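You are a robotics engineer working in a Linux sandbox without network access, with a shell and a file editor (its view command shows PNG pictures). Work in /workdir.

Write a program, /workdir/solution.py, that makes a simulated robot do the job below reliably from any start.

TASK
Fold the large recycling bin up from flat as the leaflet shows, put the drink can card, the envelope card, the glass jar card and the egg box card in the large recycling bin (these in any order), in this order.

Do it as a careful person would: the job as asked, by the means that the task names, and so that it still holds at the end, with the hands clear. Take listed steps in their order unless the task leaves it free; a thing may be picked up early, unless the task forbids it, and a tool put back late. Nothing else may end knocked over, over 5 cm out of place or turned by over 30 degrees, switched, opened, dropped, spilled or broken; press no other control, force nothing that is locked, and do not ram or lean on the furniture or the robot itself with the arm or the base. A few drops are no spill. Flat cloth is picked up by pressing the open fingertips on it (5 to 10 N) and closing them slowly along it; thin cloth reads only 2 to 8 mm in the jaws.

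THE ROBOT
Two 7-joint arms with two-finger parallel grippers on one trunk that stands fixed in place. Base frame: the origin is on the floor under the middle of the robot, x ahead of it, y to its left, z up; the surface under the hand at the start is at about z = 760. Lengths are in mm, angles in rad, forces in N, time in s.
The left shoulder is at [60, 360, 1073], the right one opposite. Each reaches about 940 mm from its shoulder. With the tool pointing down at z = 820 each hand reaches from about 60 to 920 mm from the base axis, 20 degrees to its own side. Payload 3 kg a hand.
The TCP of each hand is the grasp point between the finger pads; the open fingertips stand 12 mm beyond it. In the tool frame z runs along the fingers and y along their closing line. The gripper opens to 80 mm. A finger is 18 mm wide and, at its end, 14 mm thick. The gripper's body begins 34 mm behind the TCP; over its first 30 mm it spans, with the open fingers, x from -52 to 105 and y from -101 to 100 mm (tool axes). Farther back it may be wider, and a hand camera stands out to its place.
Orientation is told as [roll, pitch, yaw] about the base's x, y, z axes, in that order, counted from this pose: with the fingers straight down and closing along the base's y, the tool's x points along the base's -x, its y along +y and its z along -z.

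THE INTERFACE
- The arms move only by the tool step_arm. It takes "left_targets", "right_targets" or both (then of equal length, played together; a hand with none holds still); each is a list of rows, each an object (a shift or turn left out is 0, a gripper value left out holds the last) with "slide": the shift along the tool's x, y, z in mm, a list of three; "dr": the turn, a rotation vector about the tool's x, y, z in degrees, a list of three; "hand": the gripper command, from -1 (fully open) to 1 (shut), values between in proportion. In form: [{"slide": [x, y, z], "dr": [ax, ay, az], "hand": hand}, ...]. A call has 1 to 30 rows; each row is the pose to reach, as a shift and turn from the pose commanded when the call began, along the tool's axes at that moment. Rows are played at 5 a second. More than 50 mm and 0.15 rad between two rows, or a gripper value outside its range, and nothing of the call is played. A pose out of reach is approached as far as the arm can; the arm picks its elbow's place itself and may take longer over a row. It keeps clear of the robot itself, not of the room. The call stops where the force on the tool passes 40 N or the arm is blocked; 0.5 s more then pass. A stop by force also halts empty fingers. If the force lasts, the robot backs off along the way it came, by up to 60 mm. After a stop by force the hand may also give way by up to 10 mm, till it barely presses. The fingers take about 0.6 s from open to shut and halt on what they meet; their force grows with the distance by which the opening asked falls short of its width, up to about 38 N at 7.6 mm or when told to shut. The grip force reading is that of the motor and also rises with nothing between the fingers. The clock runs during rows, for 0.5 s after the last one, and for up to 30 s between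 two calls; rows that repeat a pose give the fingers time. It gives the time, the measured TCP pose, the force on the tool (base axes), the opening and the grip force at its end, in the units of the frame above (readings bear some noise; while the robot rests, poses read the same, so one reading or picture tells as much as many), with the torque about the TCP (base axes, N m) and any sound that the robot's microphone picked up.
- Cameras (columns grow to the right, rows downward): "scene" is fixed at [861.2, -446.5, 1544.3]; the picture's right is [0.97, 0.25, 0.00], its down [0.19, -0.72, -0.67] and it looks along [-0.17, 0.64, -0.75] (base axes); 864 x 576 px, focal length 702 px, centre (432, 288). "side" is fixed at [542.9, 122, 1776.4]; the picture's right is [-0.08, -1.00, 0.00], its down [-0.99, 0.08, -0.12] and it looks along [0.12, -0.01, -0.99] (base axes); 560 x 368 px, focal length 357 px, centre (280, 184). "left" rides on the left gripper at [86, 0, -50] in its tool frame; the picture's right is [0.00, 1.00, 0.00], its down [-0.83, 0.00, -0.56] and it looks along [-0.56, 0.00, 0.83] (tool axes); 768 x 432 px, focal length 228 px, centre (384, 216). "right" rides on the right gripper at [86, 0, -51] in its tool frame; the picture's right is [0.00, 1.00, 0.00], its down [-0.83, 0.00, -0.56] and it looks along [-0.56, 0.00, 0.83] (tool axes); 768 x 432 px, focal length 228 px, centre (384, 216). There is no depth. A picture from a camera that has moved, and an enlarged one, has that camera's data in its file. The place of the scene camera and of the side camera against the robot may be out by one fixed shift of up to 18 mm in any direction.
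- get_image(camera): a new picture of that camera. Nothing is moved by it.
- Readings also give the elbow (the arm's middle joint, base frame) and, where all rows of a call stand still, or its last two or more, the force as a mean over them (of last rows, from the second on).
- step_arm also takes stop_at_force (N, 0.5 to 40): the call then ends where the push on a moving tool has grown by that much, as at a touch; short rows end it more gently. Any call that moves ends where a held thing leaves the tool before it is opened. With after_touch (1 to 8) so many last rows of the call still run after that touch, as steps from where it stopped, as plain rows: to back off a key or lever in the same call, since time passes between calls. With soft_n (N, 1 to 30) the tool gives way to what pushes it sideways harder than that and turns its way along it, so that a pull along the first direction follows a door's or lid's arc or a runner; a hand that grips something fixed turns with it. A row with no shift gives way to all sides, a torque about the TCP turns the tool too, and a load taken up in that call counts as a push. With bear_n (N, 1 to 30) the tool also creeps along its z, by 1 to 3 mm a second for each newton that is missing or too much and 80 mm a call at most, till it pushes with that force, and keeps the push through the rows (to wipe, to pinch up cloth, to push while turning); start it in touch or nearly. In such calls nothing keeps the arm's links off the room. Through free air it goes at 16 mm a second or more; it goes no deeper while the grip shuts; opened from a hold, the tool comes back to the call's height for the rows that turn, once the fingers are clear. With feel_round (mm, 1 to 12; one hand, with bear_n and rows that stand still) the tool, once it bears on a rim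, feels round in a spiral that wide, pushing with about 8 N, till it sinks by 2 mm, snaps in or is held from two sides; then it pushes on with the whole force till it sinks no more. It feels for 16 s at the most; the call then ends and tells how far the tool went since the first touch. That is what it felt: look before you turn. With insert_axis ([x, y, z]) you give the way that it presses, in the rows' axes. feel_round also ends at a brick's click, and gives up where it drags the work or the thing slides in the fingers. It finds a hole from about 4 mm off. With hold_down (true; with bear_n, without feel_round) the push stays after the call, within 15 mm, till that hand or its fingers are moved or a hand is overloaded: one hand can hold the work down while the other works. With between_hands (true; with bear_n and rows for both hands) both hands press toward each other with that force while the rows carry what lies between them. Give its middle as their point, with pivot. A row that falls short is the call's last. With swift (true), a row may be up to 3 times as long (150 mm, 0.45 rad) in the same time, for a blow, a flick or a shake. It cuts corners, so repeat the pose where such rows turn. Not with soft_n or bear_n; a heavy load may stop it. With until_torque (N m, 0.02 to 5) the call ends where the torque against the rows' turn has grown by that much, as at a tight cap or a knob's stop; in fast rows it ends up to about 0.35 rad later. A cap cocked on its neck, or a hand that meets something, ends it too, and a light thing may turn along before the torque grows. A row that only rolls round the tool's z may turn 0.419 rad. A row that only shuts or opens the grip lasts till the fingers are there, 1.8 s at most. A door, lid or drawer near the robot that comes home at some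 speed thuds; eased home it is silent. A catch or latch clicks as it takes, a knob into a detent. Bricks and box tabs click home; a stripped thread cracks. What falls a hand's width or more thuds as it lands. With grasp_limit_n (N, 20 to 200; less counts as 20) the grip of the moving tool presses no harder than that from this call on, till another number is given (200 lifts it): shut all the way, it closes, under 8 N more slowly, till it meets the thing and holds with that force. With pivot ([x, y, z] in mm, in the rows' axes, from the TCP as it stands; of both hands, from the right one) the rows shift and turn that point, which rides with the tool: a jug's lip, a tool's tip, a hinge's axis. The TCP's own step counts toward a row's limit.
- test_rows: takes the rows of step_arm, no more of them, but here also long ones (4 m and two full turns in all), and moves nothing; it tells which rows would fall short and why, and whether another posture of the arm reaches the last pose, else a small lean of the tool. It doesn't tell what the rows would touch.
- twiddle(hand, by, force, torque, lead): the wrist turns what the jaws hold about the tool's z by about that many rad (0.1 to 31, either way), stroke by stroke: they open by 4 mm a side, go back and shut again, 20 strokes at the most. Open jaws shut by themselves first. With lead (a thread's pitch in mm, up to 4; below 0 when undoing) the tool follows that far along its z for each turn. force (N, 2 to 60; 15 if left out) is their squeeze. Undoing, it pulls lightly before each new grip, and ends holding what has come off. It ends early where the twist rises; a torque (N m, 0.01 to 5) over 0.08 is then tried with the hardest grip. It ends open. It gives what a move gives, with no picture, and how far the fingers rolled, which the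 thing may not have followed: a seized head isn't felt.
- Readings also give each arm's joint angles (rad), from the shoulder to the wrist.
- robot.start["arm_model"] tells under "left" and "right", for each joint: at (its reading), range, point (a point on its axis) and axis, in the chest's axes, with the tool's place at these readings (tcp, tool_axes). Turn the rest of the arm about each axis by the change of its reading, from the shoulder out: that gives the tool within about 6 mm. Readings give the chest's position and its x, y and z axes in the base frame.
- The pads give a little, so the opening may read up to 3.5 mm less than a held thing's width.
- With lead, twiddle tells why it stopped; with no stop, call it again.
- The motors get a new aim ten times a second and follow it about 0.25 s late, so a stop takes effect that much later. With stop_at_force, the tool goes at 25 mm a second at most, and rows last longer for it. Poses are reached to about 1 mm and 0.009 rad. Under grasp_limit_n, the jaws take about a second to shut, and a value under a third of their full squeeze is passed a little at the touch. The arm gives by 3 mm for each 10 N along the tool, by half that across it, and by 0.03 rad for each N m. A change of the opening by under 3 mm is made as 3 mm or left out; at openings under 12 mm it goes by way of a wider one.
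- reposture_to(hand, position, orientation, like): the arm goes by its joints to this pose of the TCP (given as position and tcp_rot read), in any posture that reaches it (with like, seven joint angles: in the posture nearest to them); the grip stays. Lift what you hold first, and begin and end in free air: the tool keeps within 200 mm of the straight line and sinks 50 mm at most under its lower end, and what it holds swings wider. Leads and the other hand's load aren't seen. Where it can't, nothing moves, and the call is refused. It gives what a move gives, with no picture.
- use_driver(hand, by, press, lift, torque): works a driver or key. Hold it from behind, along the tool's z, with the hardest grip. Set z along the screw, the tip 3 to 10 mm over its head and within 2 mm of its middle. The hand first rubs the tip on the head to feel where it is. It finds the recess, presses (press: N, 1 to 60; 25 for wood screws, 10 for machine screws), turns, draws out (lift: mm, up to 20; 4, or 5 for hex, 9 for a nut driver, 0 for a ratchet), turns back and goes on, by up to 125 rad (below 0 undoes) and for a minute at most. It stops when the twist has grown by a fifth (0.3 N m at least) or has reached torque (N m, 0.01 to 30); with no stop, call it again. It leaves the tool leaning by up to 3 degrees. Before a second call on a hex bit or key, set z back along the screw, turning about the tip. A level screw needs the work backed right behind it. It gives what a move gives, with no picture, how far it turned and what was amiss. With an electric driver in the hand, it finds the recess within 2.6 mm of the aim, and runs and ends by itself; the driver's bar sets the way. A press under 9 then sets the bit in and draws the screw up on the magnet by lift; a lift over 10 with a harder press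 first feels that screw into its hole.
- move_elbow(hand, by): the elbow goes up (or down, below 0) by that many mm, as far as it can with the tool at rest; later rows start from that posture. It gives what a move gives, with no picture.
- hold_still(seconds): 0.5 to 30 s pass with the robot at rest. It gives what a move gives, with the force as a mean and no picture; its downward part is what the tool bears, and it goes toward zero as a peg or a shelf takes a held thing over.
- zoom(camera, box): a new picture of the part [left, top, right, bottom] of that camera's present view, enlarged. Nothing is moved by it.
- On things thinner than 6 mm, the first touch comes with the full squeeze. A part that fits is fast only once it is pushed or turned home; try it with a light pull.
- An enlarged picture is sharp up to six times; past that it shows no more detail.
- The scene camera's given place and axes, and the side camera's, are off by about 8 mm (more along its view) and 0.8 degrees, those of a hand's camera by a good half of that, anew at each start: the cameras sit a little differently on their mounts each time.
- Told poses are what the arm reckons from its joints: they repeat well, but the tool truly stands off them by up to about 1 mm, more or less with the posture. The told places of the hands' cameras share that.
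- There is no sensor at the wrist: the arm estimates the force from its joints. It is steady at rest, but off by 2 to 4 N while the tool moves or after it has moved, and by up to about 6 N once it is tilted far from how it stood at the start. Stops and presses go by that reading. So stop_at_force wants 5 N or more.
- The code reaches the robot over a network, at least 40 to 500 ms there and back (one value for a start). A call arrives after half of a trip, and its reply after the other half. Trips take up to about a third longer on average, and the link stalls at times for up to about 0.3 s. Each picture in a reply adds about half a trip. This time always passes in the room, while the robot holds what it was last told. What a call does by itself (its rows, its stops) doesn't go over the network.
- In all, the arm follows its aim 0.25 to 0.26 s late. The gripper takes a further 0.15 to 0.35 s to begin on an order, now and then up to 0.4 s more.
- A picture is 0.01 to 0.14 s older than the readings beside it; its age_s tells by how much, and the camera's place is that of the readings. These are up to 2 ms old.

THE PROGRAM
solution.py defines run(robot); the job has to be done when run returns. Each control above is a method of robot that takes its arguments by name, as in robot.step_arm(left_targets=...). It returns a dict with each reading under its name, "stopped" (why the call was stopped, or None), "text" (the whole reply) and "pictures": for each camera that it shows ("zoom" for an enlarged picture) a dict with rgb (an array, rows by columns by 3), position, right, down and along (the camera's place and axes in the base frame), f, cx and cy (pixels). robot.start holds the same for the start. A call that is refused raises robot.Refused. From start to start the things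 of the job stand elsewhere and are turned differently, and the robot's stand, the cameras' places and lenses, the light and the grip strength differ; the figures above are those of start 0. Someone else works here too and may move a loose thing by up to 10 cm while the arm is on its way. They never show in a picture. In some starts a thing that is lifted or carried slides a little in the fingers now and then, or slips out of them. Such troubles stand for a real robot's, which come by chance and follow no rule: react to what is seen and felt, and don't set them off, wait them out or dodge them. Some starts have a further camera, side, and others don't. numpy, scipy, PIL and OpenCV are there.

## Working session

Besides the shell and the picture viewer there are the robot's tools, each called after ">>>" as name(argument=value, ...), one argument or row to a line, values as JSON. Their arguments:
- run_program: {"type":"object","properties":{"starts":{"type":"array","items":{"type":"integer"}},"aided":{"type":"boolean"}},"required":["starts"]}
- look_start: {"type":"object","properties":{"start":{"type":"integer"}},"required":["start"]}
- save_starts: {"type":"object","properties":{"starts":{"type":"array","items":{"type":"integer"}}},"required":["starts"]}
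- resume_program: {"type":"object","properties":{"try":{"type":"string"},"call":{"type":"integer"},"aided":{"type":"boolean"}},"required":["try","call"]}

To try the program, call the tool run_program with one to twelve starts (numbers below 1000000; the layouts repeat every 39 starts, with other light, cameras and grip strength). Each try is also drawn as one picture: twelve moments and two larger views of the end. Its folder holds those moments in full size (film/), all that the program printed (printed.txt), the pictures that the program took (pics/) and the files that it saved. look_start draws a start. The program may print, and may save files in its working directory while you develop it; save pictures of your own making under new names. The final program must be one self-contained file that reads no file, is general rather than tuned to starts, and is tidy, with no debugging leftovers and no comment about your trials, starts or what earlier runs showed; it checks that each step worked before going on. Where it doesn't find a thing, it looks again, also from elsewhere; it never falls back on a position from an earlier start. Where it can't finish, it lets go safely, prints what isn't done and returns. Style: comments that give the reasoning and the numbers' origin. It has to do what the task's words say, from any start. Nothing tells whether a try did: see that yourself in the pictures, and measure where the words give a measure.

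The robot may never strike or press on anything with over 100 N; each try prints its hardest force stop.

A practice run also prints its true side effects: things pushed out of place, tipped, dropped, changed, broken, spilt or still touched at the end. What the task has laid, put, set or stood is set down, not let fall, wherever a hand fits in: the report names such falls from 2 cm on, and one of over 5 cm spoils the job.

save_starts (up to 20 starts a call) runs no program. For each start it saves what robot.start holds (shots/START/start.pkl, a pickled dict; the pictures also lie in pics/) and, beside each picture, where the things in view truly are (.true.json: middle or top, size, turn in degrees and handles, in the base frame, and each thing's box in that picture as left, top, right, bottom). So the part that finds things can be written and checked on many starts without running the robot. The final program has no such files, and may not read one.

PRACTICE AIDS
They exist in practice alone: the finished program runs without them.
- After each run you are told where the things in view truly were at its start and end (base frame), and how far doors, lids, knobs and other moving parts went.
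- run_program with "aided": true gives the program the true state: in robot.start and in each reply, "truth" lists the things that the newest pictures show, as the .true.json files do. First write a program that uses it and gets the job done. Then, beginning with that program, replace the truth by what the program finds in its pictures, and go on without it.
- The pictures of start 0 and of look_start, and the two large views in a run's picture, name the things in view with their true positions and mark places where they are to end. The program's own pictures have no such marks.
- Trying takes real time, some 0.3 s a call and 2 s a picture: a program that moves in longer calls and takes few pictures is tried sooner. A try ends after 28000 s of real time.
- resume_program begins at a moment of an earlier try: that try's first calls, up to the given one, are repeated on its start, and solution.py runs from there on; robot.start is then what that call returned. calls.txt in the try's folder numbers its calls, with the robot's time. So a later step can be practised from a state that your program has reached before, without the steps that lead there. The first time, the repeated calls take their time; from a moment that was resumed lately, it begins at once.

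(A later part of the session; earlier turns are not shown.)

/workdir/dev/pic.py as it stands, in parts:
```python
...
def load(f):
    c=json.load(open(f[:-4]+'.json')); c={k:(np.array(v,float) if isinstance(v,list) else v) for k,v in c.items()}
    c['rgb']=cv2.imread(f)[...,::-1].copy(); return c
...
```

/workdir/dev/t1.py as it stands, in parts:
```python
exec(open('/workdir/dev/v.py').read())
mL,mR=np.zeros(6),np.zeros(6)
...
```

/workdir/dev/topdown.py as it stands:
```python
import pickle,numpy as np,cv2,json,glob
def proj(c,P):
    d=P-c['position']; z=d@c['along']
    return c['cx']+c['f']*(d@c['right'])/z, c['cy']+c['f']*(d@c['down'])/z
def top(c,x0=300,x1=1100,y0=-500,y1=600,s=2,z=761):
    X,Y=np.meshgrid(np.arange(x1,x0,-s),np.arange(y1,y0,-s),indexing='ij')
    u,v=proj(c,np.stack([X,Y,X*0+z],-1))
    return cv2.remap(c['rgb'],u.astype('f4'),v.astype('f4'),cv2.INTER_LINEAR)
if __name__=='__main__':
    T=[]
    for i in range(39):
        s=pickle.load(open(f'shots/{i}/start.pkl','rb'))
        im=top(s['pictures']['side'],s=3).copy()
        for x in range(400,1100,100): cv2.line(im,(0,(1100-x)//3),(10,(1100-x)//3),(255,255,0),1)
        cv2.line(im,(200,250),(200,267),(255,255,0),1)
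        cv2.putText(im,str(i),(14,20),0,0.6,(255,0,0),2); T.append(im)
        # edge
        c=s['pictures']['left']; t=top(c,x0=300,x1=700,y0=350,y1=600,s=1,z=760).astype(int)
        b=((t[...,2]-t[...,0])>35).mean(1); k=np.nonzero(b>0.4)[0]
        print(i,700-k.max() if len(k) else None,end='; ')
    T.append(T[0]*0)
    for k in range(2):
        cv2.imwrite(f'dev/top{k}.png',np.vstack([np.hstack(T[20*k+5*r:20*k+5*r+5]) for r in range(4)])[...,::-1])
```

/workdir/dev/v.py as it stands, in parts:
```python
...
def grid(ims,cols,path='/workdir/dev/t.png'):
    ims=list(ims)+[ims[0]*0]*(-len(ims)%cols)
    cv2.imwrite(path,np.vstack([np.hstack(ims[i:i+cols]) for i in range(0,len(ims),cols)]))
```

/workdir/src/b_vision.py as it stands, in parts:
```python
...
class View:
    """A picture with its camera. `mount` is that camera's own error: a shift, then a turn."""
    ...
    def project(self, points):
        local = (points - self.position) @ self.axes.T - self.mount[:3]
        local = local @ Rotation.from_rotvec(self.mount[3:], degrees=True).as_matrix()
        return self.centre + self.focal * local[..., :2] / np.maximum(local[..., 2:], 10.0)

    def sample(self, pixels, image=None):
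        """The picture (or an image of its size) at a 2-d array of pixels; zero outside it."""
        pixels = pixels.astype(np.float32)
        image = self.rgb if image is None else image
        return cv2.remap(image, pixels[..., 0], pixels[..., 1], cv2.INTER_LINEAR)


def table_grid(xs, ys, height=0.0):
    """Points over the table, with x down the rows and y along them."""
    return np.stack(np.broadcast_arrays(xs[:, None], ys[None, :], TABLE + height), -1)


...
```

```bash
cd /workdir; cat dev/lib.py; for f in e20 e21 e23; do echo "--- $f"; cat dev/$f.py; done
```

```text
import numpy as np, math, json
from scipy.spatial.transform import Rotation as Rot
np.set_printoptions(precision=1,suppress=True,linewidth=200)
R0=np.diag([-1.,1,-1])
Z=np.array([0,0,1.])
def rv(axis,deg): 
    a=np.array(axis,float); return Rot.from_rotvec(a/np.linalg.norm(a)*math.radians(deg)).as_matrix()
def down(yaw): return rv(Z,yaw)@R0
class Rig:
    def __init__(s,robot):
        s.robot=robot; s.r=robot.start; s.truth={}; s.pics={}
        s.note(robot.start)
    def note(s,r):
        if 'left_position' in r: s.r=r
        s.pics.update(r.get('pictures') or {})
        for k in r:
            if k.split('_')[0].split()[0] not in ('left','right','chest','clock','stopped','text','truth','pictures','arm','taken') and 'times' not in k: print('  KEY',k,r[k])
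        for l in r['text'].split('\n'):
            if 'click' in l or 'sound' in l or 'thud' in l or 'heard' in l: print('  SOUND',l[:200])
        for t in r.get('truth') or []:
            s.truth[t['name'].replace('large recycling bin ','')+('_goal' if 'top' in t else '')]=t
        return r
    def pose(s,h):
        return np.array(s.r[h+'_position'],float), Rot.from_euler('xyz',s.r[h+'_tcp_rot']).as_matrix()@R0
    def force(s,h): return np.array(s.r[h+'_force'])
    def rows(s,h,poses):
        p0,Q=s.pose(h); out=[]
        for w in poses:
            p,R=w[0],w[1]
            d={'slide':[float(x) for x in Q.T@(p-p0)],'dr':[float(x) for x in np.degrees(Rot.from_matrix(Q.T@R).as_rotvec())]}
            if len(w)>2 and w[2] is not None: d['hand']=float(np.clip(1-w[2]/40,-1,1))
            out.append(d)
        return out
    def play(s,left=None,right=None,**kw):
        n=max(len(left or []),len(right or [])); i=0
        while i<n:
            a={}
            for h,w in (('left',left),('right',right)):
                if w:
                    w=list(w)+[w[-1]]*(n-len(w))
                    a[h+'_targets']=s.rows(h,w[i:i+30])
            r=s.note(s.robot.step_arm(**a,**kw))
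            if r['stopped']:
                if 'as much as was asked' not in r['stopped']: print('STOPPED',r['stopped'][:90])
                if 'held thing left' in r['stopped']:
                    i+=int(r['stopped'].split()[3])-1; continue
                break
            i+=30
        return r
    def split(s,h,R):
        ax=np.cross(-Z,R[:,2]); n=np.linalg.norm(ax); t=ax/n*math.atan2(n,-R[2,2]) if n>1e-9 else ax*0
        x=-(Rot.from_rotvec(-t).as_matrix()@R)[:,0]; mid=-1.1 if h=='left' else 1.1
        return np.append(t,(math.atan2(x[1],x[0])-mid+math.pi)%(2*math.pi)-math.pi+mid)
    def line(s,h,ways,mm=40,rad=0.14,start=None):
        p,R=start or s.pose(h); out=[]
        for w in ways:
            q=np.array(w[0],float); Q=R if w[1] is None else w[1]; g=w[2] if len(w)>2 else None
            a,b=s.split(h,R),s.split(h,Q)
            n=max(1,math.ceil(max(np.linalg.norm(q-p)/mm,np.linalg.norm(b-a)/rad)))
            for k in range(1,n+1):
                c=a+(b-a)*k/n
                out.append((p+(q-p)*k/n,Rot.from_rotvec(c[:3]).as_matrix()@down(math.degrees(c[3])),g))
            p,R=q,Q
        return out
    def go(s,h,p,R=None,g=None,mm=40,rad=0.12,**kw):
        return s.play(**{h:s.line(h,[(p,R,g)],mm,rad)},**kw)
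    def show(s,tag=''):
        print(tag,'t=%.1f'%s.r['clock'],*['%s p=%s F=%s w=%.1f'%(h[0],s.pose(h)[0],s.force(h),s.r[h+'_width']) for h in('left','right')])
    def angles(s,cams=('side',)):
        if cams: s.truth={k:v for k,v in s.truth.items() if 'now' not in v}
        for c in cams: s.note(s.robot.get_image(camera=c))
        b=s.truth.get('large recycling bin',{})
        print('   bin',b.get('centre'),b.get('yaw'),b.get('tilt'),' '.join('%s=%.0f'%(''.join(w[0] for w in k.split()),v['now']) for k,v in sorted(s.truth.items()) if 'now' in v))
    def zoom_at(s,cam,p,size):
        if cam not in s.pics: s.note(s.robot.get_image(camera=cam))
        c=s.pics[cam]
        d=np.array(p)-c['position']; z=d@c['along']; u=c['cx']+c['f']*(d@c['right'])/z; v=c['cy']+c['f']*(d@c['down'])/z
        w=c['f']*size/z/2; H,W=c['rgb'].shape[:2]; hh=w*H/W
        box=[int(max(0,u-w)),int(max(0,v-hh)),int(min(W,u+w)),int(min(H,v+hh))]
        return s.note(s.robot.zoom(camera=cam,box=box))
def frame(y,z):
    y=np.array(y,float); z=np.array(z,float); return np.column_stack([np.cross(y,z),y,z])
class Bin:
    def __init__(s,c,yaw):
        s.c=np.array([c[0],c[1],760.]); s.R=rv(Z,yaw); s.u=s.R[:,0]; s.v=s.R[:,1]
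    def at(s,u,v,z=0): return s.c+s.R@np.array([u,v,z],float)
    def loc(s,p): return s.R.T@(p-s.c)
def getbin(g,cams=('scene',)):
    g.angles(cams)
    b=g.truth['large recycling bin']
    return Bin(b['centre'],b['yaw'])
def arc(p,R,piv,ax,degs,w=None):
    return [(piv+rv(ax,a)@(p-piv),rv(ax,a)@R,w) for a in degs]
def steps(a0,a1,d):
    return np.linspace(a0,a1,max(1,math.ceil(abs(a1-a0)/d))+1)[1:]
def drag(g,h,B,to,yaw,N=6):
    R=frame(B.u,-Z)
    if R[1,1]<0: R=frame(-B.u,-Z)
    g.go(h,B.at(0,0,60),R,80)
    g.go(h,B.at(0,0,17),R,80)
    p,Q=g.pose(h)
    g.play(**{h:[(p,R,80)]*3},bear_n=N)
    p,Q=g.pose(h)
    dy=(yaw-math.degrees(math.atan2(B.u[1],B.u[0]))+90)%180-90
    g.play(**{h:g.line(h,[(np.array([to[0],to[1],p[2]]),rv(Z,dy)@R)],mm=10,rad=0.05)},bear_n=N); g.show('dragged')
    p,Q=g.pose(h); g.go(h,p+Z*80)
    B=getbin(g)
    if B.v[0]>0: B=Bin(B.c,np.degrees(np.arctan2(-B.u[1],-B.u[0])))
    return B
def wallpose(hinge,n,a,r,off=0,flip=1):
    """tool along a wall raised by a degrees, TCP r from the hinge"""
    a=math.radians(a); d=n*math.cos(a)+Z*math.sin(a); o=n*math.sin(a)-Z*math.cos(a)
    return hinge+d*r+o*off, frame(o*flip,-d)
def tool(cam,lean=None,deg=0):
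    """fingers down, camera toward `cam`; the top of the hand leans by deg toward `lean`"""
    x=np.array(cam,float); R=np.column_stack([x,np.cross(-Z,x),-Z])
    return R if not deg else rv(np.cross(Z,lean),deg)@R
def tcp_for(point,R,local): return point-R@np.array(local,float)
def hold(g,B,u,w,N=20,tilt=15):
    R=tool(-B.u,-B.u,tilt); p=tcp_for(B.at(u,0,2),R,(0,0,12))
    g.play(right=g.line('right',[(p+Z*70,R,w),(p+Z*5,R,w)]))
    g.play(right=[(p+Z*5,R,w)]*6,bear_n=N,hold_down=True,insert_axis=[float(x) for x in R.T@-Z]); g.show('hold')
def touch(g,h,depth=12):
    p,R=g.pose(h); g.play(**{h:g.line(h,[(p-Z*depth,R)],mm=1.5)},stop_at_force=6); return g.pose(h)[0]


cos=lambda d: math.cos(math.radians(d))
sin=lambda d: math.sin(math.radians(d))
def ramp(x,a,b): return min(1,max(0,(x-a)/(b-a)))
def wall(g,B,s,u=-10,top=162):
    n=B.v*s; H=B.at(u,51*s,1)
    R=tool(B.u,-n,2); lead=np.array([0,-14*np.sign(R[:,1]@n),12])
    P=lambda d,z: (tcp_for(H+n*d+Z*z,R,lead),R,0)
    g.play(left=g.line('left',[P(64,90),P(64,3)]))
    p=touch(g,'left'); z0=(p+R@lead)[2]-761+0.2; g.show('touch %.2f'%z0)
    def A(t):
        if t<=90: return P((53-1*ramp(t,0,45))*cos(t),z0+52*sin(t)-8*ramp(t,50,80))
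        return P(44*cos(t)+sin(t),44*sin(t)-cos(t))
    g.play(left=g.line('left',[A(0)],mm=3)+[A(0)]+[A(t) for t in (2,4,7,10,14,18)]+[A(t) for t in steps(18,top,8)]); g.show('top'); g.angles(['scene'])
    g.play(left=[A(t) for t in steps(top,80,15)]+[P(25,45),P(25,90)]); g.angles(['scene'])

def ear(g,B,s,top=144,zt=22,rc=35):
    n=B.v*s; H=B.at(73.4,s*53,zt+12)
    R0_=tool(-B.u*s)
    def A(b,w,up=0,out=0):
        return (H+(B.u*cos(b)-n*sin(b))*rc+Z*up+n*out,rv(Z,-s*b)@R0_,w)
    g.play(left=g.line('left',[A(0,40,60,5),A(0,40,0,5)]))
    g.play(left=[A(0,5)]*3); g.show('fork')
    t0=0
    for t1 in (90,top):
        g.play(left=[A(t,5) for t in steps(t0,t1,8.4)]); t0=t1; g.show('ear %d'%t1)
    g.play(left=[A(t,5) for t in steps(top,80,8.4)]+[A(80,25)]*2+[A(80,25,30),A(80,25,60)])

def endwall(g,B,v=24,w=40,dbg=True):
    n=B.u; O=B.at(75.8,v,1)
    R=tool(B.v,-n,2); sg=np.sign(R[:,1]@n); lead=np.array([0,-sg*(w/2+14),12])
    P=lambda d,z: (tcp_for(O+n*d+Z*z,R,lead),R,w)
    def look(tag):
        if dbg: g.show(tag); g.zoom_at('scene',B.at(70,0,40),300); g.angles([])
    g.play(left=g.line('left',[P(125,100),P(125,3)]))
    p=touch(g,'left'); z0=(p+R@lead)[2]-761+0.2; g.show('touch %.2f'%z0)
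    def A(t): return P(59.3+(55-ramp(t,0,45))*cos(t),z0+53*sin(t)-8*ramp(t,50,80))
    def C(a,c,r=43):
        return P(56.9*cos(a)+4.8*cos(a+c/2)+r*cos(a+c)+sin(a+c),56.9*sin(a)+4.8*sin(a+c/2)+r*sin(a+c)-cos(a+c))
    g.play(left=g.line('left',[A(0)],mm=3)+[A(0)]+[A(t) for t in (2,4,7,10,14,18)]+[A(t) for t in steps(18,80,8)]); look('inner 80')
    def path(k): return [C(a,np.interp(a,(0,20,45,75,90),(80,76,75,80,90))) for a in k]
    g.play(left=path(steps(0,50,6))); look('a50')
    g.play(left=path(steps(50,75,5))); look('a75')
    g.play(left=path(steps(75,90,4))); look('a90')
    V=tool(B.v)
    Q=lambda ui,uo,z: (B.at((ui+uo)/2,v,z+12),V,uo-ui)
    g.play(left=g.line('left',[Q(45,81,52),Q(47,79,44)],mm=5)); look('z44')
    g.play(left=g.line('left',[Q(47,79,22)],mm=5)); look('z22')
    g.play(left=[Q(ui,78,22) for ui in (52,57,62,66)]); look('w12')
    g.play(left=[(B.at(73.4,v,34),V,0)]*3); look('shut'); print(g.r['text'][-600:])
    g.play(left=[(B.at(73.4,v,34),V,30)]*3+g.line('left',[(B.at(73.4,v,110),V,30)])); look('open')
def gripwall(g,B,u=-58,tilt=20):
    R=tool(-B.u,-B.u,tilt)
    p,Q=g.pose('right')
    g.play(right=g.line('right',[(np.append(p[:2],865),Q,50),(B.at(u,57,105),R,50),(B.at(u,57,45),R,50)]))
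    g.play(right=[(B.at(u,54,45),R,25),(B.at(u,51.5,45),R,0),(B.at(u,51.5,45),R,0)]); g.show('gripwall')
    return B.at(u,51.5,45),R

SIDE=['right']
def ends(g,cams=()):
    side=SIDE[0]
    for c in cams: g.note(g.robot.get_image(camera=c))
    b=g.truth.get('large recycling bin',{})
    print('    bin',b.get('centre'),b.get('yaw'),b.get('tilt'),' '.join('%s=%.0f'%(''.join(w[0] for w in k.split()),v['now']) for k,v in sorted(g.truth.items()) if 'now' in v and (side in k or k in('front wall','back wall'))))
    g.truth={}
def pitch(g,B,p,R,top=45,slide=3):
    O=B.at(75.8,0,1)
    W=lambda t:(O+rv(B.v,t)@(p-O)+Z*2*ramp(t,0,10)-B.u*slide*max(0,t-5),rv(B.v,t)@R,0)
    g.play(right=[W(t) for t in steps(0,top,5)]); g.show('pitched'); print(W(top)[0]); g.truth={}; ends(g,['left'])
    g.play(right=[W(t) for t in steps(top,0,5)]+[W(0)]); g.show('back')
def onwall(B,ang,u=-60,tilt=25,r=44,w=0,off=0):
    H=B.at(u,51.5,1); Q=rv(B.u,-(90-ang))
    return H+Q@(Z*r+B.v*off),Q@tool(-B.u,-B.u,tilt),w
def gripwall2(g,B,ang=74,u=-60):
    p,Q=g.pose('right')
    g.play(right=g.line('right',[(np.append(p[:2],865),Q,50),onwall(B,ang,u,r=105,w=40),onwall(B,ang,u,w=40)]))
    g.play(right=[onwall(B,ang,u,w=20)]+[onwall(B,ang,u)]*2); g.show('gripwall')
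    return onwall(B,ang,u)[:2]
def wall2(g,B,s,u=-10,tops=(165,)):
    n=B.v*s; H=B.at(u,51*s,1)
    R=tool(B.u,-n,2); lead=np.array([0,-14*np.sign(R[:,1]@n),12])
    P=lambda d,z: (tcp_for(H+n*d+Z*z,R,lead),R,0)
    g.play(left=g.line('left',[P(64,90),P(64,3)]))
    p=touch(g,'left'); z0=(p+R@lead)[2]-761+0.2; g.show('touch %.2f'%z0)
    def A(t):
        if t<=90: return P((53-1*ramp(t,0,45))*cos(t),z0+52*sin(t)-8*ramp(t,50,80))
        r=44+4*ramp(t,90,140)
        return P(r*cos(t)+sin(t),r*sin(t)-cos(t))
    g.play(left=g.line('left',[A(0)],mm=3)+[A(0)]+[A(t) for t in (2,4,7,10,14,18)]+[A(t) for t in steps(18,138,8)])
    for k,top in enumerate(tops):
        g.play(left=[A(t) for t in steps(70 if k else 138,top,6)]); g.show('top %d'%top); g.angles(['scene'])
        g.play(left=[A(t) for t in steps(top,70,15)]); g.angles(['scene'])
    g.play(left=[P(25,45),P(25,90)])
def wall3(g,B,s,u=-5,top=160,dwell=8):
    n=B.v*s; H=B.at(u,51*s,1)
    R=tool(B.u,-n,2); lead=np.array([0,-14*np.sign(R[:,1]@n),12])
    P=lambda d,z: (tcp_for(H+n*d+Z*z,R,lead),R,0)
    g.play(left=g.line('left',[P(64,90),P(64,3)]))
    p=touch(g,'left'); z0=(p+R@lead)[2]-761+0.2; g.show('touch %.2f'%z0)
    def A(t):
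        if t<=90: return P((53-1*ramp(t,0,45))*cos(t),z0+52*sin(t)-8*ramp(t,50,80))
        r=44+4*ramp(t,90,140)
        return P(r*cos(t)+sin(t),r*sin(t)-cos(t))
    g.play(left=g.line('left',[A(0)],mm=3)+[A(0)]+[A(t) for t in (2,4,7,10,14,18)]+[A(t) for t in steps(18,top,8)]); g.show('top'); g.angles(['scene'])
    g.note(g.robot.hold_still(seconds=dwell))
    g.play(left=[A(t) for t in steps(top,80,15)]+[P(25,45),P(25,90)]); g.angles(['scene'])
def ear2(g,B,s,zt=15,w=32,dbg=True):
    n=B.v*s; R=tool(B.u)
    def A(b,up=0):
        r=38 if b<=90 else 24+8*ramp(b,90,140)
        cu=73.4+r*cos(b)+sin(b); cn=51-r*sin(b)+cos(b)+(14 if b<=90 else 0)
        return (B.at(cu+9,s*(cn+w/2),zt+12+up),R,w)
    def look(tag):
        if dbg: g.show(tag); g.truth={}; g.zoom_at('scene',B.at(70,0,40),300); ends(g,['left'])
    g.play(left=g.line('left',[A(-20,55),A(-20)]))
    g.play(left=[A(b) for b in steps(-20,40,8)]); look('b40')
    g.play(left=[A(b) for b in steps(40,90,10)]); look('b90')
    g.play(left=[A(b) for b in steps(90,150,10)]); look('b150')
    p=B.at(73.4-24,s*50,zt+12)
    g.play(left=[(p,R,0)]*4+[(p,R,w)]*3+[A(b) for b in (140,120,100,85,75)]+[A(75,30),A(75,60)]); look('done')

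def flap(g,B,dbg=True):
    w=80; Rt=117.2
    R=tool(B.v); sg=np.sign(R[:,1]@B.u); lead=np.array([0,-sg*(w/2+14),12])
    P=lambda d,z,v=0: (tcp_for(B.at(75.8+d,v,1+z),R,lead),R,w)
    def look(tag):
        if dbg: g.show(tag); print('   ',[l for l in g.r['text'].split('\n') if 'sound' in l or 'click' in l]); g.truth={}; g.zoom_at('scene',B.at(70,0,50),330); ends(g,['left'])
    g.play(left=g.line('left',[P(Rt+9,90,25),P(Rt+9,5,25)])); look('before')
    def A(t): return P(Rt*cos(t)+sin(t),max(5,Rt*sin(t)-30+14*ramp(t,15,75)),25-25*ramp(t,45,90))
    g.play(left=[A(t) for t in steps(5,50,5)]); look('a50')
    def C(t): return P(-2.4*ramp(t,90,135)+45*cos(t)+sin(t),58+45*sin(t)-cos(t),0)
    g.play(left=[A(t) for t in steps(50,90,6)]+[C(t) for t in steps(90,180,8)]); look('c180')
    Q=lambda ui,uo,z: (B.at((ui+uo)/2,0,z+12),R,uo-ui)
    g.play(left=[Q(42,122,54),Q(42,122,49),Q(42,108,49),Q(42,94,49),Q(42,84,49),Q(42,79,49)]); look('z49')
    g.play(left=[Q(43,79,z) for z in (44,39,34)]+[Q(46,79,28),Q(50,79,22)]); look('z22')
    g.play(left=[Q(ui,78,20) for ui in (54,58,62,66)]); look('w12')
    P=lambda z,w:(B.at(73.4,0,z+12),R,w)
    g.play(left=[P(z,12) for z in (17,14,12,10)]+[P(10,0)]*3); look('shut')
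    g.play(left=[P(10,12)]*3); look('ease')

def turn(g,B):
    R=tool(B.v); p=B.at(73.4,0,30)
    g.play(left=g.line('left',[(p,R,20)])+[(p,R,0)]*3); g.show('pinch')
    q,Q=g.pose('right')
    g.play(right=[(q,Q,40)]*3+g.line('right',[(q+Z*70,Q,40),(q+Z*90-B.u*170,Q,40)]))
    E=B.at(77,0,0); T=rv(B.v,3); p1=E+T@(p-E)+Z*1; R1=T@R
    rows=[(p1,R1,0)]*2+arc(p1,R1,B.c,Z,steps(0,-180,7.5),0)
    pe,Re,_=arc(p,R,B.c,Z,[-180])[0]
    g.play(left=rows+[(pe,Re,0)]*2); g.show('turned')
    g.play(left=[(pe,Re,30)]*3+g.line('left',[(pe+Z*80,Re,30),(B.at(150,0,120),tool(B.u),32)]))
def getbin2(g,cams=('scene',)):
    B=getbin(g,cams)
    return B if B.u[1]>0 else Bin(B.c,np.degrees(np.arctan2(-B.u[1],-B.u[0])))
--- e20
def run(robot):
    g=Rig(robot); B=Bin((634,206),89)
    hold(g,B,-152,76,25)
    for s in (1,-1):
        B=getbin(g)
        wall3(g,B,s)
    g.go('left',B.at(160,0,120),tool(B.u))
    B=getbin(g)
    gripwall2(g,B,89); B=getbin(g)
    for s in (-1,1): ear2(g,B,s)
--- e21
def run(robot):
    g=Rig(robot); B=getbin(g)
    ear(g,B,-1,top=135); B=getbin(g)
    g.go('left',B.at(160,0,120),tool(B.u))
    p,R=gripwall2(g,B,89); B=getbin(g)
    for s in (-1,1): ear2(g,B,s,dbg=False); B=getbin(g,('scene','left'))
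    g.go('left',B.at(230,0,150),tool(B.v))
    pitch(g,B,p,R); B=getbin(g)
    flap(g,B)
--- e23
def run(robot):
    g=Rig(robot); B=Bin((637,207),88)
    turn(g,B); B=getbin2(g); SIDE[0]='left'
    p,R=gripwall2(g,B,89.5,-50); B=getbin2(g)
    for s in (-1,1): ear2(g,B,s,dbg=False); B=getbin2(g,('scene','left'))
    g.go('left',B.at(230,0,150),tool(B.v))
    pitch(g,B,p,R,45,4); B=getbin2(g)
    flap(g,B)
    p,R=g.pose('left'); g.play(left=[(p,R,30)]*3+g.line('left',[(p+Z*80,R,30),(p+Z*100+B.u*150,R,30)]))
    q,Q=g.pose('right')
    g.play(right=[(q,Q,40)]*3+g.line('right',[(q+Z*70,Q,40),(q+Z*90-B.u*170,Q,40)]))
    g.zoom_at('scene',B.at(0,0,30),330); g.angles(['side','scene'])
```

```bash
cd /workdir; cat dev/mk.sh dev/dbg.py dev/e27.py dev/v.py dev/last.sh dev/lasts.sh dev/zs.py dev/sheet.py dev/lay.py
```

```text
#!/bin/bash
cd /workdir; if [ -z "$1" ]; then cat src/[a-z]_*.py > solution.py; else cat src/[a-y]_*.py dev/dbg.py "$@" > solution.py; fi; python -m py_compile solution.py
# ---- dev only
import json
np.set_printoptions(precision=1,suppress=True,linewidth=200)
TRUTH={}
class Spy:
    def __init__(s,robot):
        s._r=robot; s.start=robot.start; s.Refused=robot.Refused; s.last=robot.start; s._note(robot.start)
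    def _note(s,r):
        if 'clock' in r and 'left_position' in r: s.last=r
        if r.get('truth'):
            TRUTH.clear()
            for t in r['truth']: TRUTH[t['name'].replace('large recycling bin ','')+('_goal' if 'top' in t else '')]=t
        if r.get('heard'): print('  [heard %s t=%.0f]'%(r['heard'],r['clock']))
        if r.get('stopped') and 'as much as was asked' not in r['stopped']: print('  [STOP t=%.0f %s]'%(r['clock'],r['stopped'][:80]))
        for l in r['text'].split('\n'):
            if 'short' in l or 'reach' in l: print('  [t=%.0f %s]'%(r.get('clock',0),l[:200]))
        return r
    def __getattr__(s,k):
        f=getattr(s._r,k)
        return lambda **a: s._note(f(**a))
    def show(s,tag=''):
        r=s.last; print(tag,'t=%.1f'%r['clock'],*['%s p=%s F=%s w=%.1f'%(h[0],np.array(r[h+'_position']),np.array(r[h+'_force']),r[h+'_width']) for h in('left','right')])
def true_bin():
    b=TRUTH.get('large recycling bin',{})
    return 'true %s %s %s '%(b.get('centre'),b.get('yaw'),b.get('tilt'))+' '.join('%s=%.0f'%(''.join(w[0] for w in k.split()),v['now']) for k,v in sorted(TRUTH.items()) if abs(v.get('now',0))>1.5)
def seen(b): return ' '.join('%s=%.1f'%kv for kv in b.state.items() if abs(kv[1])>1e-6)
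def run(robot):
    g=Spy(robot); rd=dict(robot.start); L=Hand(g,'left',rd); R=Hand(g,'right',rd)
    b=Bin(); h=Holder()
    find(h,R); print('holder',seen(h),TRUTH.get('card holder'))
    find(b,L); print('found',seen(b),true_bin())
    V=calibrate(b,L); print('cal',seen(b),L.mount,true_bin())
    edge=table_edge(V,b.state['y']); print('edge',edge)
    G=globals()
    for nm in ('drag','swing'):
        def wrapf(f,nm):
            def w(hand,blank,x):
                print('t=%.0f'%rd['clock'],seen(blank),true_bin(),'->',nm,x); f(hand,blank,x)
            return w
        G[nm]=wrapf(G[nm],nm)
    lay_out(L,b,h,edge); print('t=%.0f laid'%rd['clock'],seen(b),true_bin())
    calibrate(b,L); print('cal',seen(b),L.mount,true_bin())
import sys,time,pickle,json; sys.path.insert(0,'/workdir/dev')
import glob
for f in sorted(glob.glob('/workdir/src/[a-y]_*.py')): exec(compile(open(f).read(),f,'exec'))
from pic import load; from pic import run as pics
np.set_printoptions(precision=2,suppress=True,linewidth=200)
def draw(th,view,reach=3,s=2):
    im=cv2.resize(view.rgb.astype(np.uint8),None,fx=s,fy=s,interpolation=cv2.INTER_CUBIC)
    w,n,_=th.outline(view)
    if len(w):
        p=view.project(w@th.corners()); o=th.edge_offsets(view,p,n,reach)
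        for q,k in zip(p,o):
            cv2.circle(im,tuple(np.round((q+.5)*s-.5).astype(int)),1,(255,255,0) if abs(k)<1.6 else (255,0,0),-1)
    return im[...,::-1]
def grid(ims,cols,path='/workdir/dev/t.png'):
    ims=list(ims)+[ims[0]*0]*(-len(ims)%cols)
    cv2.imwrite(path,np.vstack([np.hstack(ims[i:i+cols]) for i in range(0,len(ims),cols)]))
#!/bin/bash
cd /workdir; d=$(ls -d runs/* | sort -V | tail -1); echo $d; cut -c1-${1:-260} $d/printed.txt
#!/bin/bash
cd /workdir; for d in $(ls -d runs/* | sort -V | tail -$1); do echo "== $d"; cut -c1-${2:-200} $d/printed.txt; done; date
import sys,glob; sys.path.insert(0,'/workdir/dev')
from sheet import sheet
run=sorted(glob.glob(f'/workdir/runs/{int(sys.argv[1]):03d}_*'))[0]
pat=sys.argv[2] if len(sys.argv)>2 else 'zoom'
fs=[f for f in sorted(glob.glob(f'{run}/pics/*_{pat}.png')) if '/000_' not in f]
cols=int(sys.argv[3]) if len(sys.argv)>3 else 3
w=int(sys.argv[4]) if len(sys.argv)>4 else 1500//cols
if len(sys.argv)>5: fs=eval('fs['+sys.argv[5]+']')
sheet(fs,cols,w,'/workdir/dev/t.png',[f.split('/')[-1][:3] for f in fs]); print(len(fs))
import sys
from PIL import Image, ImageDraw
def sheet(files,cols,w,out,labels=None):
    ims=[Image.open(f).convert('RGB') for f in files]
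    h=int(w*ims[0].height/ims[0].width)
    rows=(len(ims)+cols-1)//cols
    S=Image.new('RGB',(cols*w,rows*h))
    for i,im in enumerate(ims):
        im=im.resize((w,h),Image.LANCZOS)
        ImageDraw.Draw(im).text((4,4),str(labels[i] if labels else i),fill=(255,255,0))
        S.paste(im,((i%cols)*w,(i//cols)*h))
    S.save(out)
if __name__=='__main__':
    for k,r in enumerate([range(1,13),range(13,25),range(25,37)]):
        sheet([f'shots/{i}/pics/000_scene.png' for i in r],3,640,f'dev/scene{k}.png',list(r))
        sheet([f'shots/{i}/pics/000_left.png' for i in r],3,640,f'dev/left{k}.png',list(r))
        sheet([f'shots/{i}/pics/000_right.png' for i in r],3,640,f'dev/right{k}.png',list(r))
        sheet([f'shots/{i}/pics/000_side.png' for i in r],3,560,f'dev/side{k}.png',list(r))
import pickle,json,glob,numpy as np,sys
sys.path.insert(0,'/workdir/dev')
from topdown import top
def things(i):
    th={}
    for f in glob.glob(f'/workdir/shots/{i}/pics/*.true.json'):
        for t in json.load(open(f))['things']:
            th[t['name']+('_goal' if 'top' in t else '')]=t
    return th
if __name__=='__main__':
  out=[]
  for i in range(39):
    s=pickle.load(open(f'shots/{i}/start.pkl','rb')); th=things(i)
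    c=s['pictures']['left']; t=top(c,x0=300,x1=700,y0=350,y1=600,s=1,z=760).astype(int)
    b=((t[...,2]-t[...,0])>35).mean(1); k=np.nonzero(b>0.4)[0]; e=700-k.max() if len(k) else 0
    b=th['large recycling bin']; h=th.get('card holder')
    if h is None:
        cs=[t for k,t in th.items() if k.endswith(' card')]; h={'centre':list(np.mean([t['centre'] for t in cs],0).round()),'yaw':cs[0]['yaw']}
    a=np.radians(h['yaw']); ym=h['centre'][1]+95*abs(np.sin(a))+50*abs(np.cos(a))
    print(i,'edge',e,'bin',b['centre'][:2],b['yaw'],'holder',h['centre'][:2],h['yaw'],'ymax %.0f'%ym, 'reachR %.0f'%np.hypot(e+130-60,ym+240+360))
    out.append((int(e),ym))
  json.dump(out,open('dev/lay.json','w'))
```

View /workdir/start0/pics/000_scene.png

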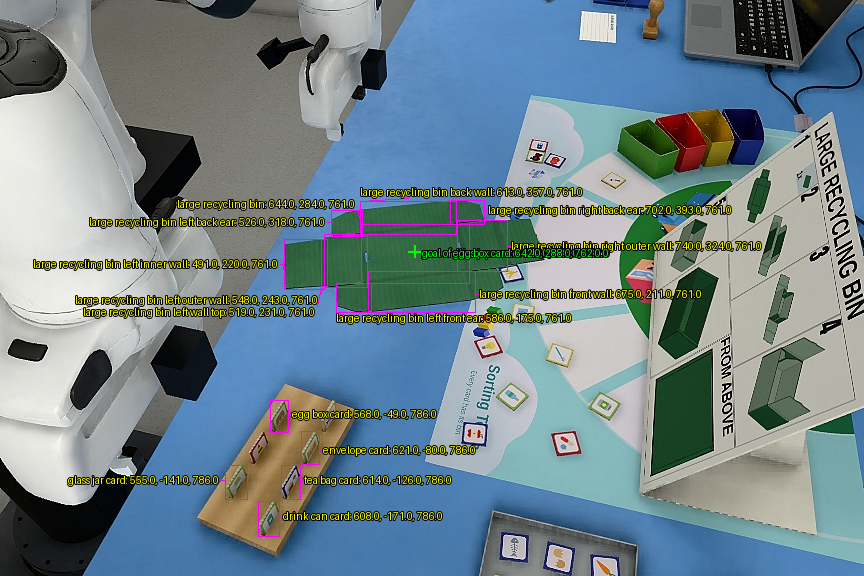

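View /workdir/dev/leaf.png

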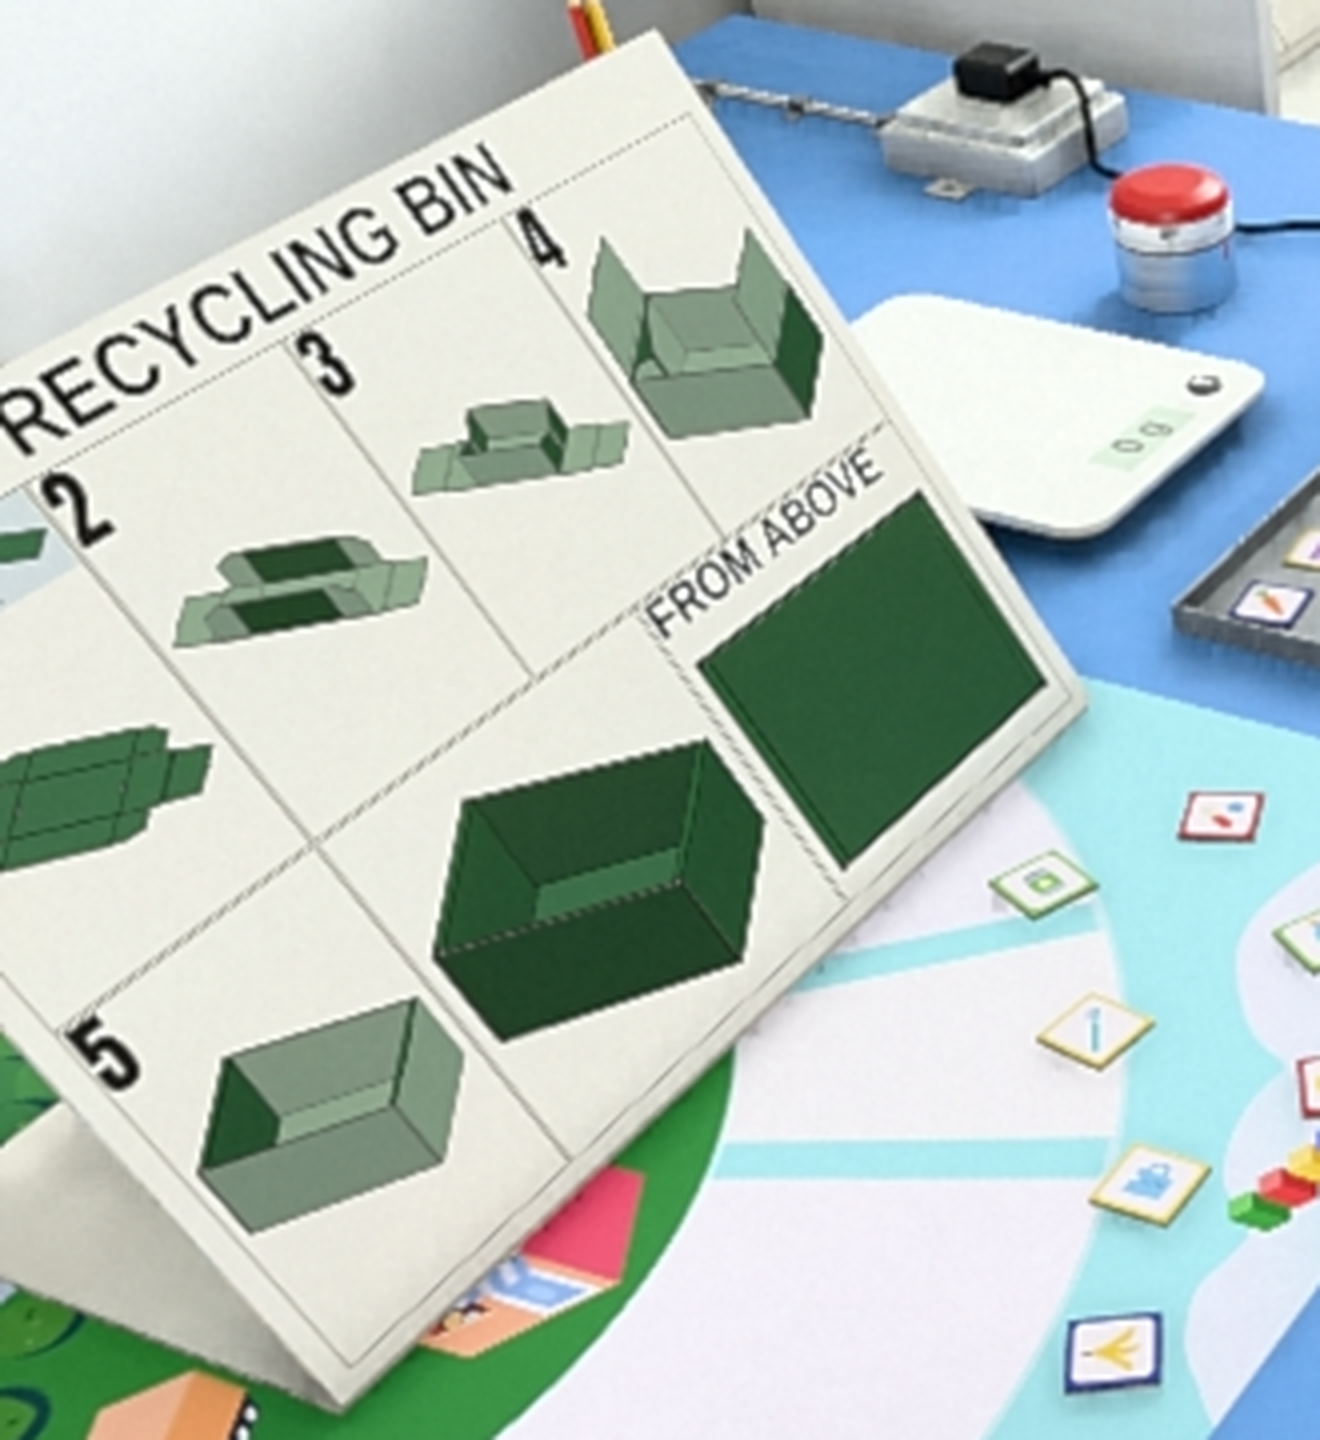

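```bash
cd /workdir; python dev/lay.py; cat dev/pic.py; nproc; free -g; ls runs | tail -8
```

```text
0 edge 426 bin [644.0, 284.0] 23.0 holder [np.float64(593.0), np.float64(-113.0)] 82.0 ymax -12 reachR 769
1 edge 426 bin [640.0, 166.0] -124.0 holder [591.0, -112.0] 29.0 ymax -22 reachR 761
2 edge 474 bin [665.0, 274.0] -113.0 holder [664.0, -96.0] 140.0 ymax 3 reachR 812
3 edge 479 bin [624.0, 191.0] 154.0 holder [688.0, -185.0] 55.0 ymax -79 reachR 757
4 edge 503 bin [620.0, 141.0] 146.0 holder [634.0, -219.0] -61.0 ymax -112 reachR 753
5 edge 569 bin [752.0, 119.0] -80.0 holder [702.0, -285.0] 7.0 ymax -224 reachR 742
6 edge 573 bin [770.0, 176.0] 103.0 holder [740.0, -215.0] -149.0 ymax -123 reachR 800
7 edge 442 bin [633.0, 70.0] -144.0 holder [np.float64(530.0), np.float64(-240.0)] 47.0 ymax -136 reachR 691
8 edge 511 bin [668.0, 218.0] 108.0 holder [586.0, -227.0] 114.0 ymax -120 reachR 754
9 edge 433 bin [606.0, 244.0] 94.0 holder [576.0, -113.0] -131.0 ymax -8 reachR 776
10 edge 532 bin [729.0, 167.0] 99.0 holder [716.0, -124.0] 131.0 ymax -19 reachR 836
11 edge 453 bin [520.0, 258.0] 78.0 holder [np.float64(615.0), np.float64(52.0)] 88.0 ymax 149 reachR 913
12 edge 586 bin [719.0, 66.0] 86.0 holder [707.0, -262.0] -61.0 ymax -155 reachR 793
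13 edge 429 bin [636.0, 174.0] 148.0 holder [572.0, -169.0] 117.0 ymax -62 reachR 734
14 edge 517 bin [710.0, 204.0] 114.0 holder [648.0, -272.0] -70.0 ymax -166 reachR 730
15 edge 525 bin [738.0, 172.0] 120.0 holder [677.0, -202.0] -80.0 ymax -100 reachR 777
16 edge 559 bin [722.0, 261.0] -29.0 holder [696.0, -56.0] -100.0 ymax 46 reachR 902
17 edge 463 bin [634.0, 206.0] 89.0 holder [np.float64(646.0), np.float64(-216.0)] -113.0 ymax -109 reachR 725
18 edge 568 bin [730.0, 256.0] -86.0 holder [770.0, -234.0] -36.0 ymax -138 reachR 788
19 edge 524 bin [723.0, 225.0] -86.0 holder [698.0, -45.0] -156.0 ymax 39 reachR 873
20 edge 483 bin [670.0, 137.0] -148.0 holder [613.0, -187.0] -13.0 ymax -117 reachR 734
21 edge 383 bin [589.0, 225.0] -4.0 holder [516.0, -192.0] -12.0 ymax -123 reachR 658
22 edge 514 bin [747.0, 343.0] -46.0 holder [702.0, -91.0] -88.0 ymax 6 reachR 841
23 edge 447 bin [584.0, 58.0] -68.0 holder [np.float64(633.0), np.float64(-250.0)] -103.0 ymax -146 reachR 688
24 edge 488 bin [519.0, 224.0] 78.0 holder [496.0, -121.0] 108.0 ymax -15 reachR 808
25 edge 519 bin [599.0, 113.0] -43.0 holder [571.0, -157.0] 8.0 ymax -94 reachR 776
26 edge 422 bin [651.0, 183.0] 110.0 holder [594.0, -232.0] -89.0 ymax -136 reachR 676
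27 edge 384 bin [559.0, 176.0] 36.0 holder [498.0, -169.0] 73.0 ymax -64 reachR 703
28 edge 479 bin [625.0, 224.0] 68.0 holder [625.0, -81.0] -82.0 ymax 20 reachR 828
29 edge 417 bin [659.0, 117.0] -175.0 holder [598.0, -323.0] -95.0 ymax -224 reachR 615
30 edge 528 bin [681.0, 96.0] -161.0 holder [652.0, -141.0] 127.0 ymax -35 reachR 823
31 edge 481 bin [702.0, 229.0] -180.0 holder [680.0, -72.0] 19.0 ymax 6 reachR 819
32 edge 525 bin [702.0, 213.0] -97.0 holder [646.0, -134.0] -173.0 ymax -73 reachR 795
33 edge 531 bin [743.0, 199.0] 55.0 holder [np.float64(746.0), np.float64(-172.0)] -161.0 ymax -94 reachR 786
34 edge 436 bin [632.0, 364.0] -73.0 holder [571.0, -103.0] 22.0 ymax -21 reachR 769
35 edge 516 bin [736.0, 238.0] 104.0 holder [710.0, -91.0] 147.0 ymax 3 reachR 841
36 edge 436 bin [594.0, 258.0] -92.0 holder [np.float64(534.0), np.float64(-174.0)] 99.0 ymax -72 reachR 731
37 edge 385 bin [573.0, 141.0] 163.0 holder [np.float64(504.0), np.float64(-136.0)] -5.0 ymax -78 reachR 693
38 edge 380 bin [584.0, 306.0] -175.0 holder [585.0, -158.0] 55.0 ymax -52 reachR 709
import json,glob,numpy as np,cv2
def load(f):
    c=json.load(open(f[:-4]+'.json')); c={k:(np.array(v,float) if isinstance(v,list) else v) for k,v in c.items()}
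    c['rgb']=cv2.imread(f)[...,::-1].copy(); return c
def run(n,pat='*'):
    d=sorted(glob.glob(f'/workdir/runs/{n:03d}_*'))[0]
    return sorted(glob.glob(f'{d}/pics/{pat}.png'))
2
               total        used        free      shared  buff/cache   available
Mem:               3           0           3           0           0           3
Swap:              0           0           0
038_start17
039_start17
040_start17
041_start17
042_start17
043_start11
043_start16
043_start7
```

```bash
cd /workdir; cat > dev/t2.py <<'EOF'
exec(open('/workdir/dev/v.py').read())
ims=[]
for i in range(39):
    s=pickle.load(open(f'/workdir/shots/{i}/start.pkl','rb'))
    cam='side' if 'side' in s['pictures'] else 'scene'
    v=View(s['pictures']['scene'],np.zeros(6))
    xs,ys=np.arange(300.,1000,4),np.arange(-400.,600,4)
    rgb=v.sample(v.project(table_grid(xs,ys)))[::-1,::-1].astype(np.uint8).copy()
    cv2.putText(rgb,str(i),(5,15),0,0.5,(255,255,0),1)
    ims.append(rgb[...,::-1])
grid(ims,6)
EOF
python dev/t2.py
```

```text
(no output)
```

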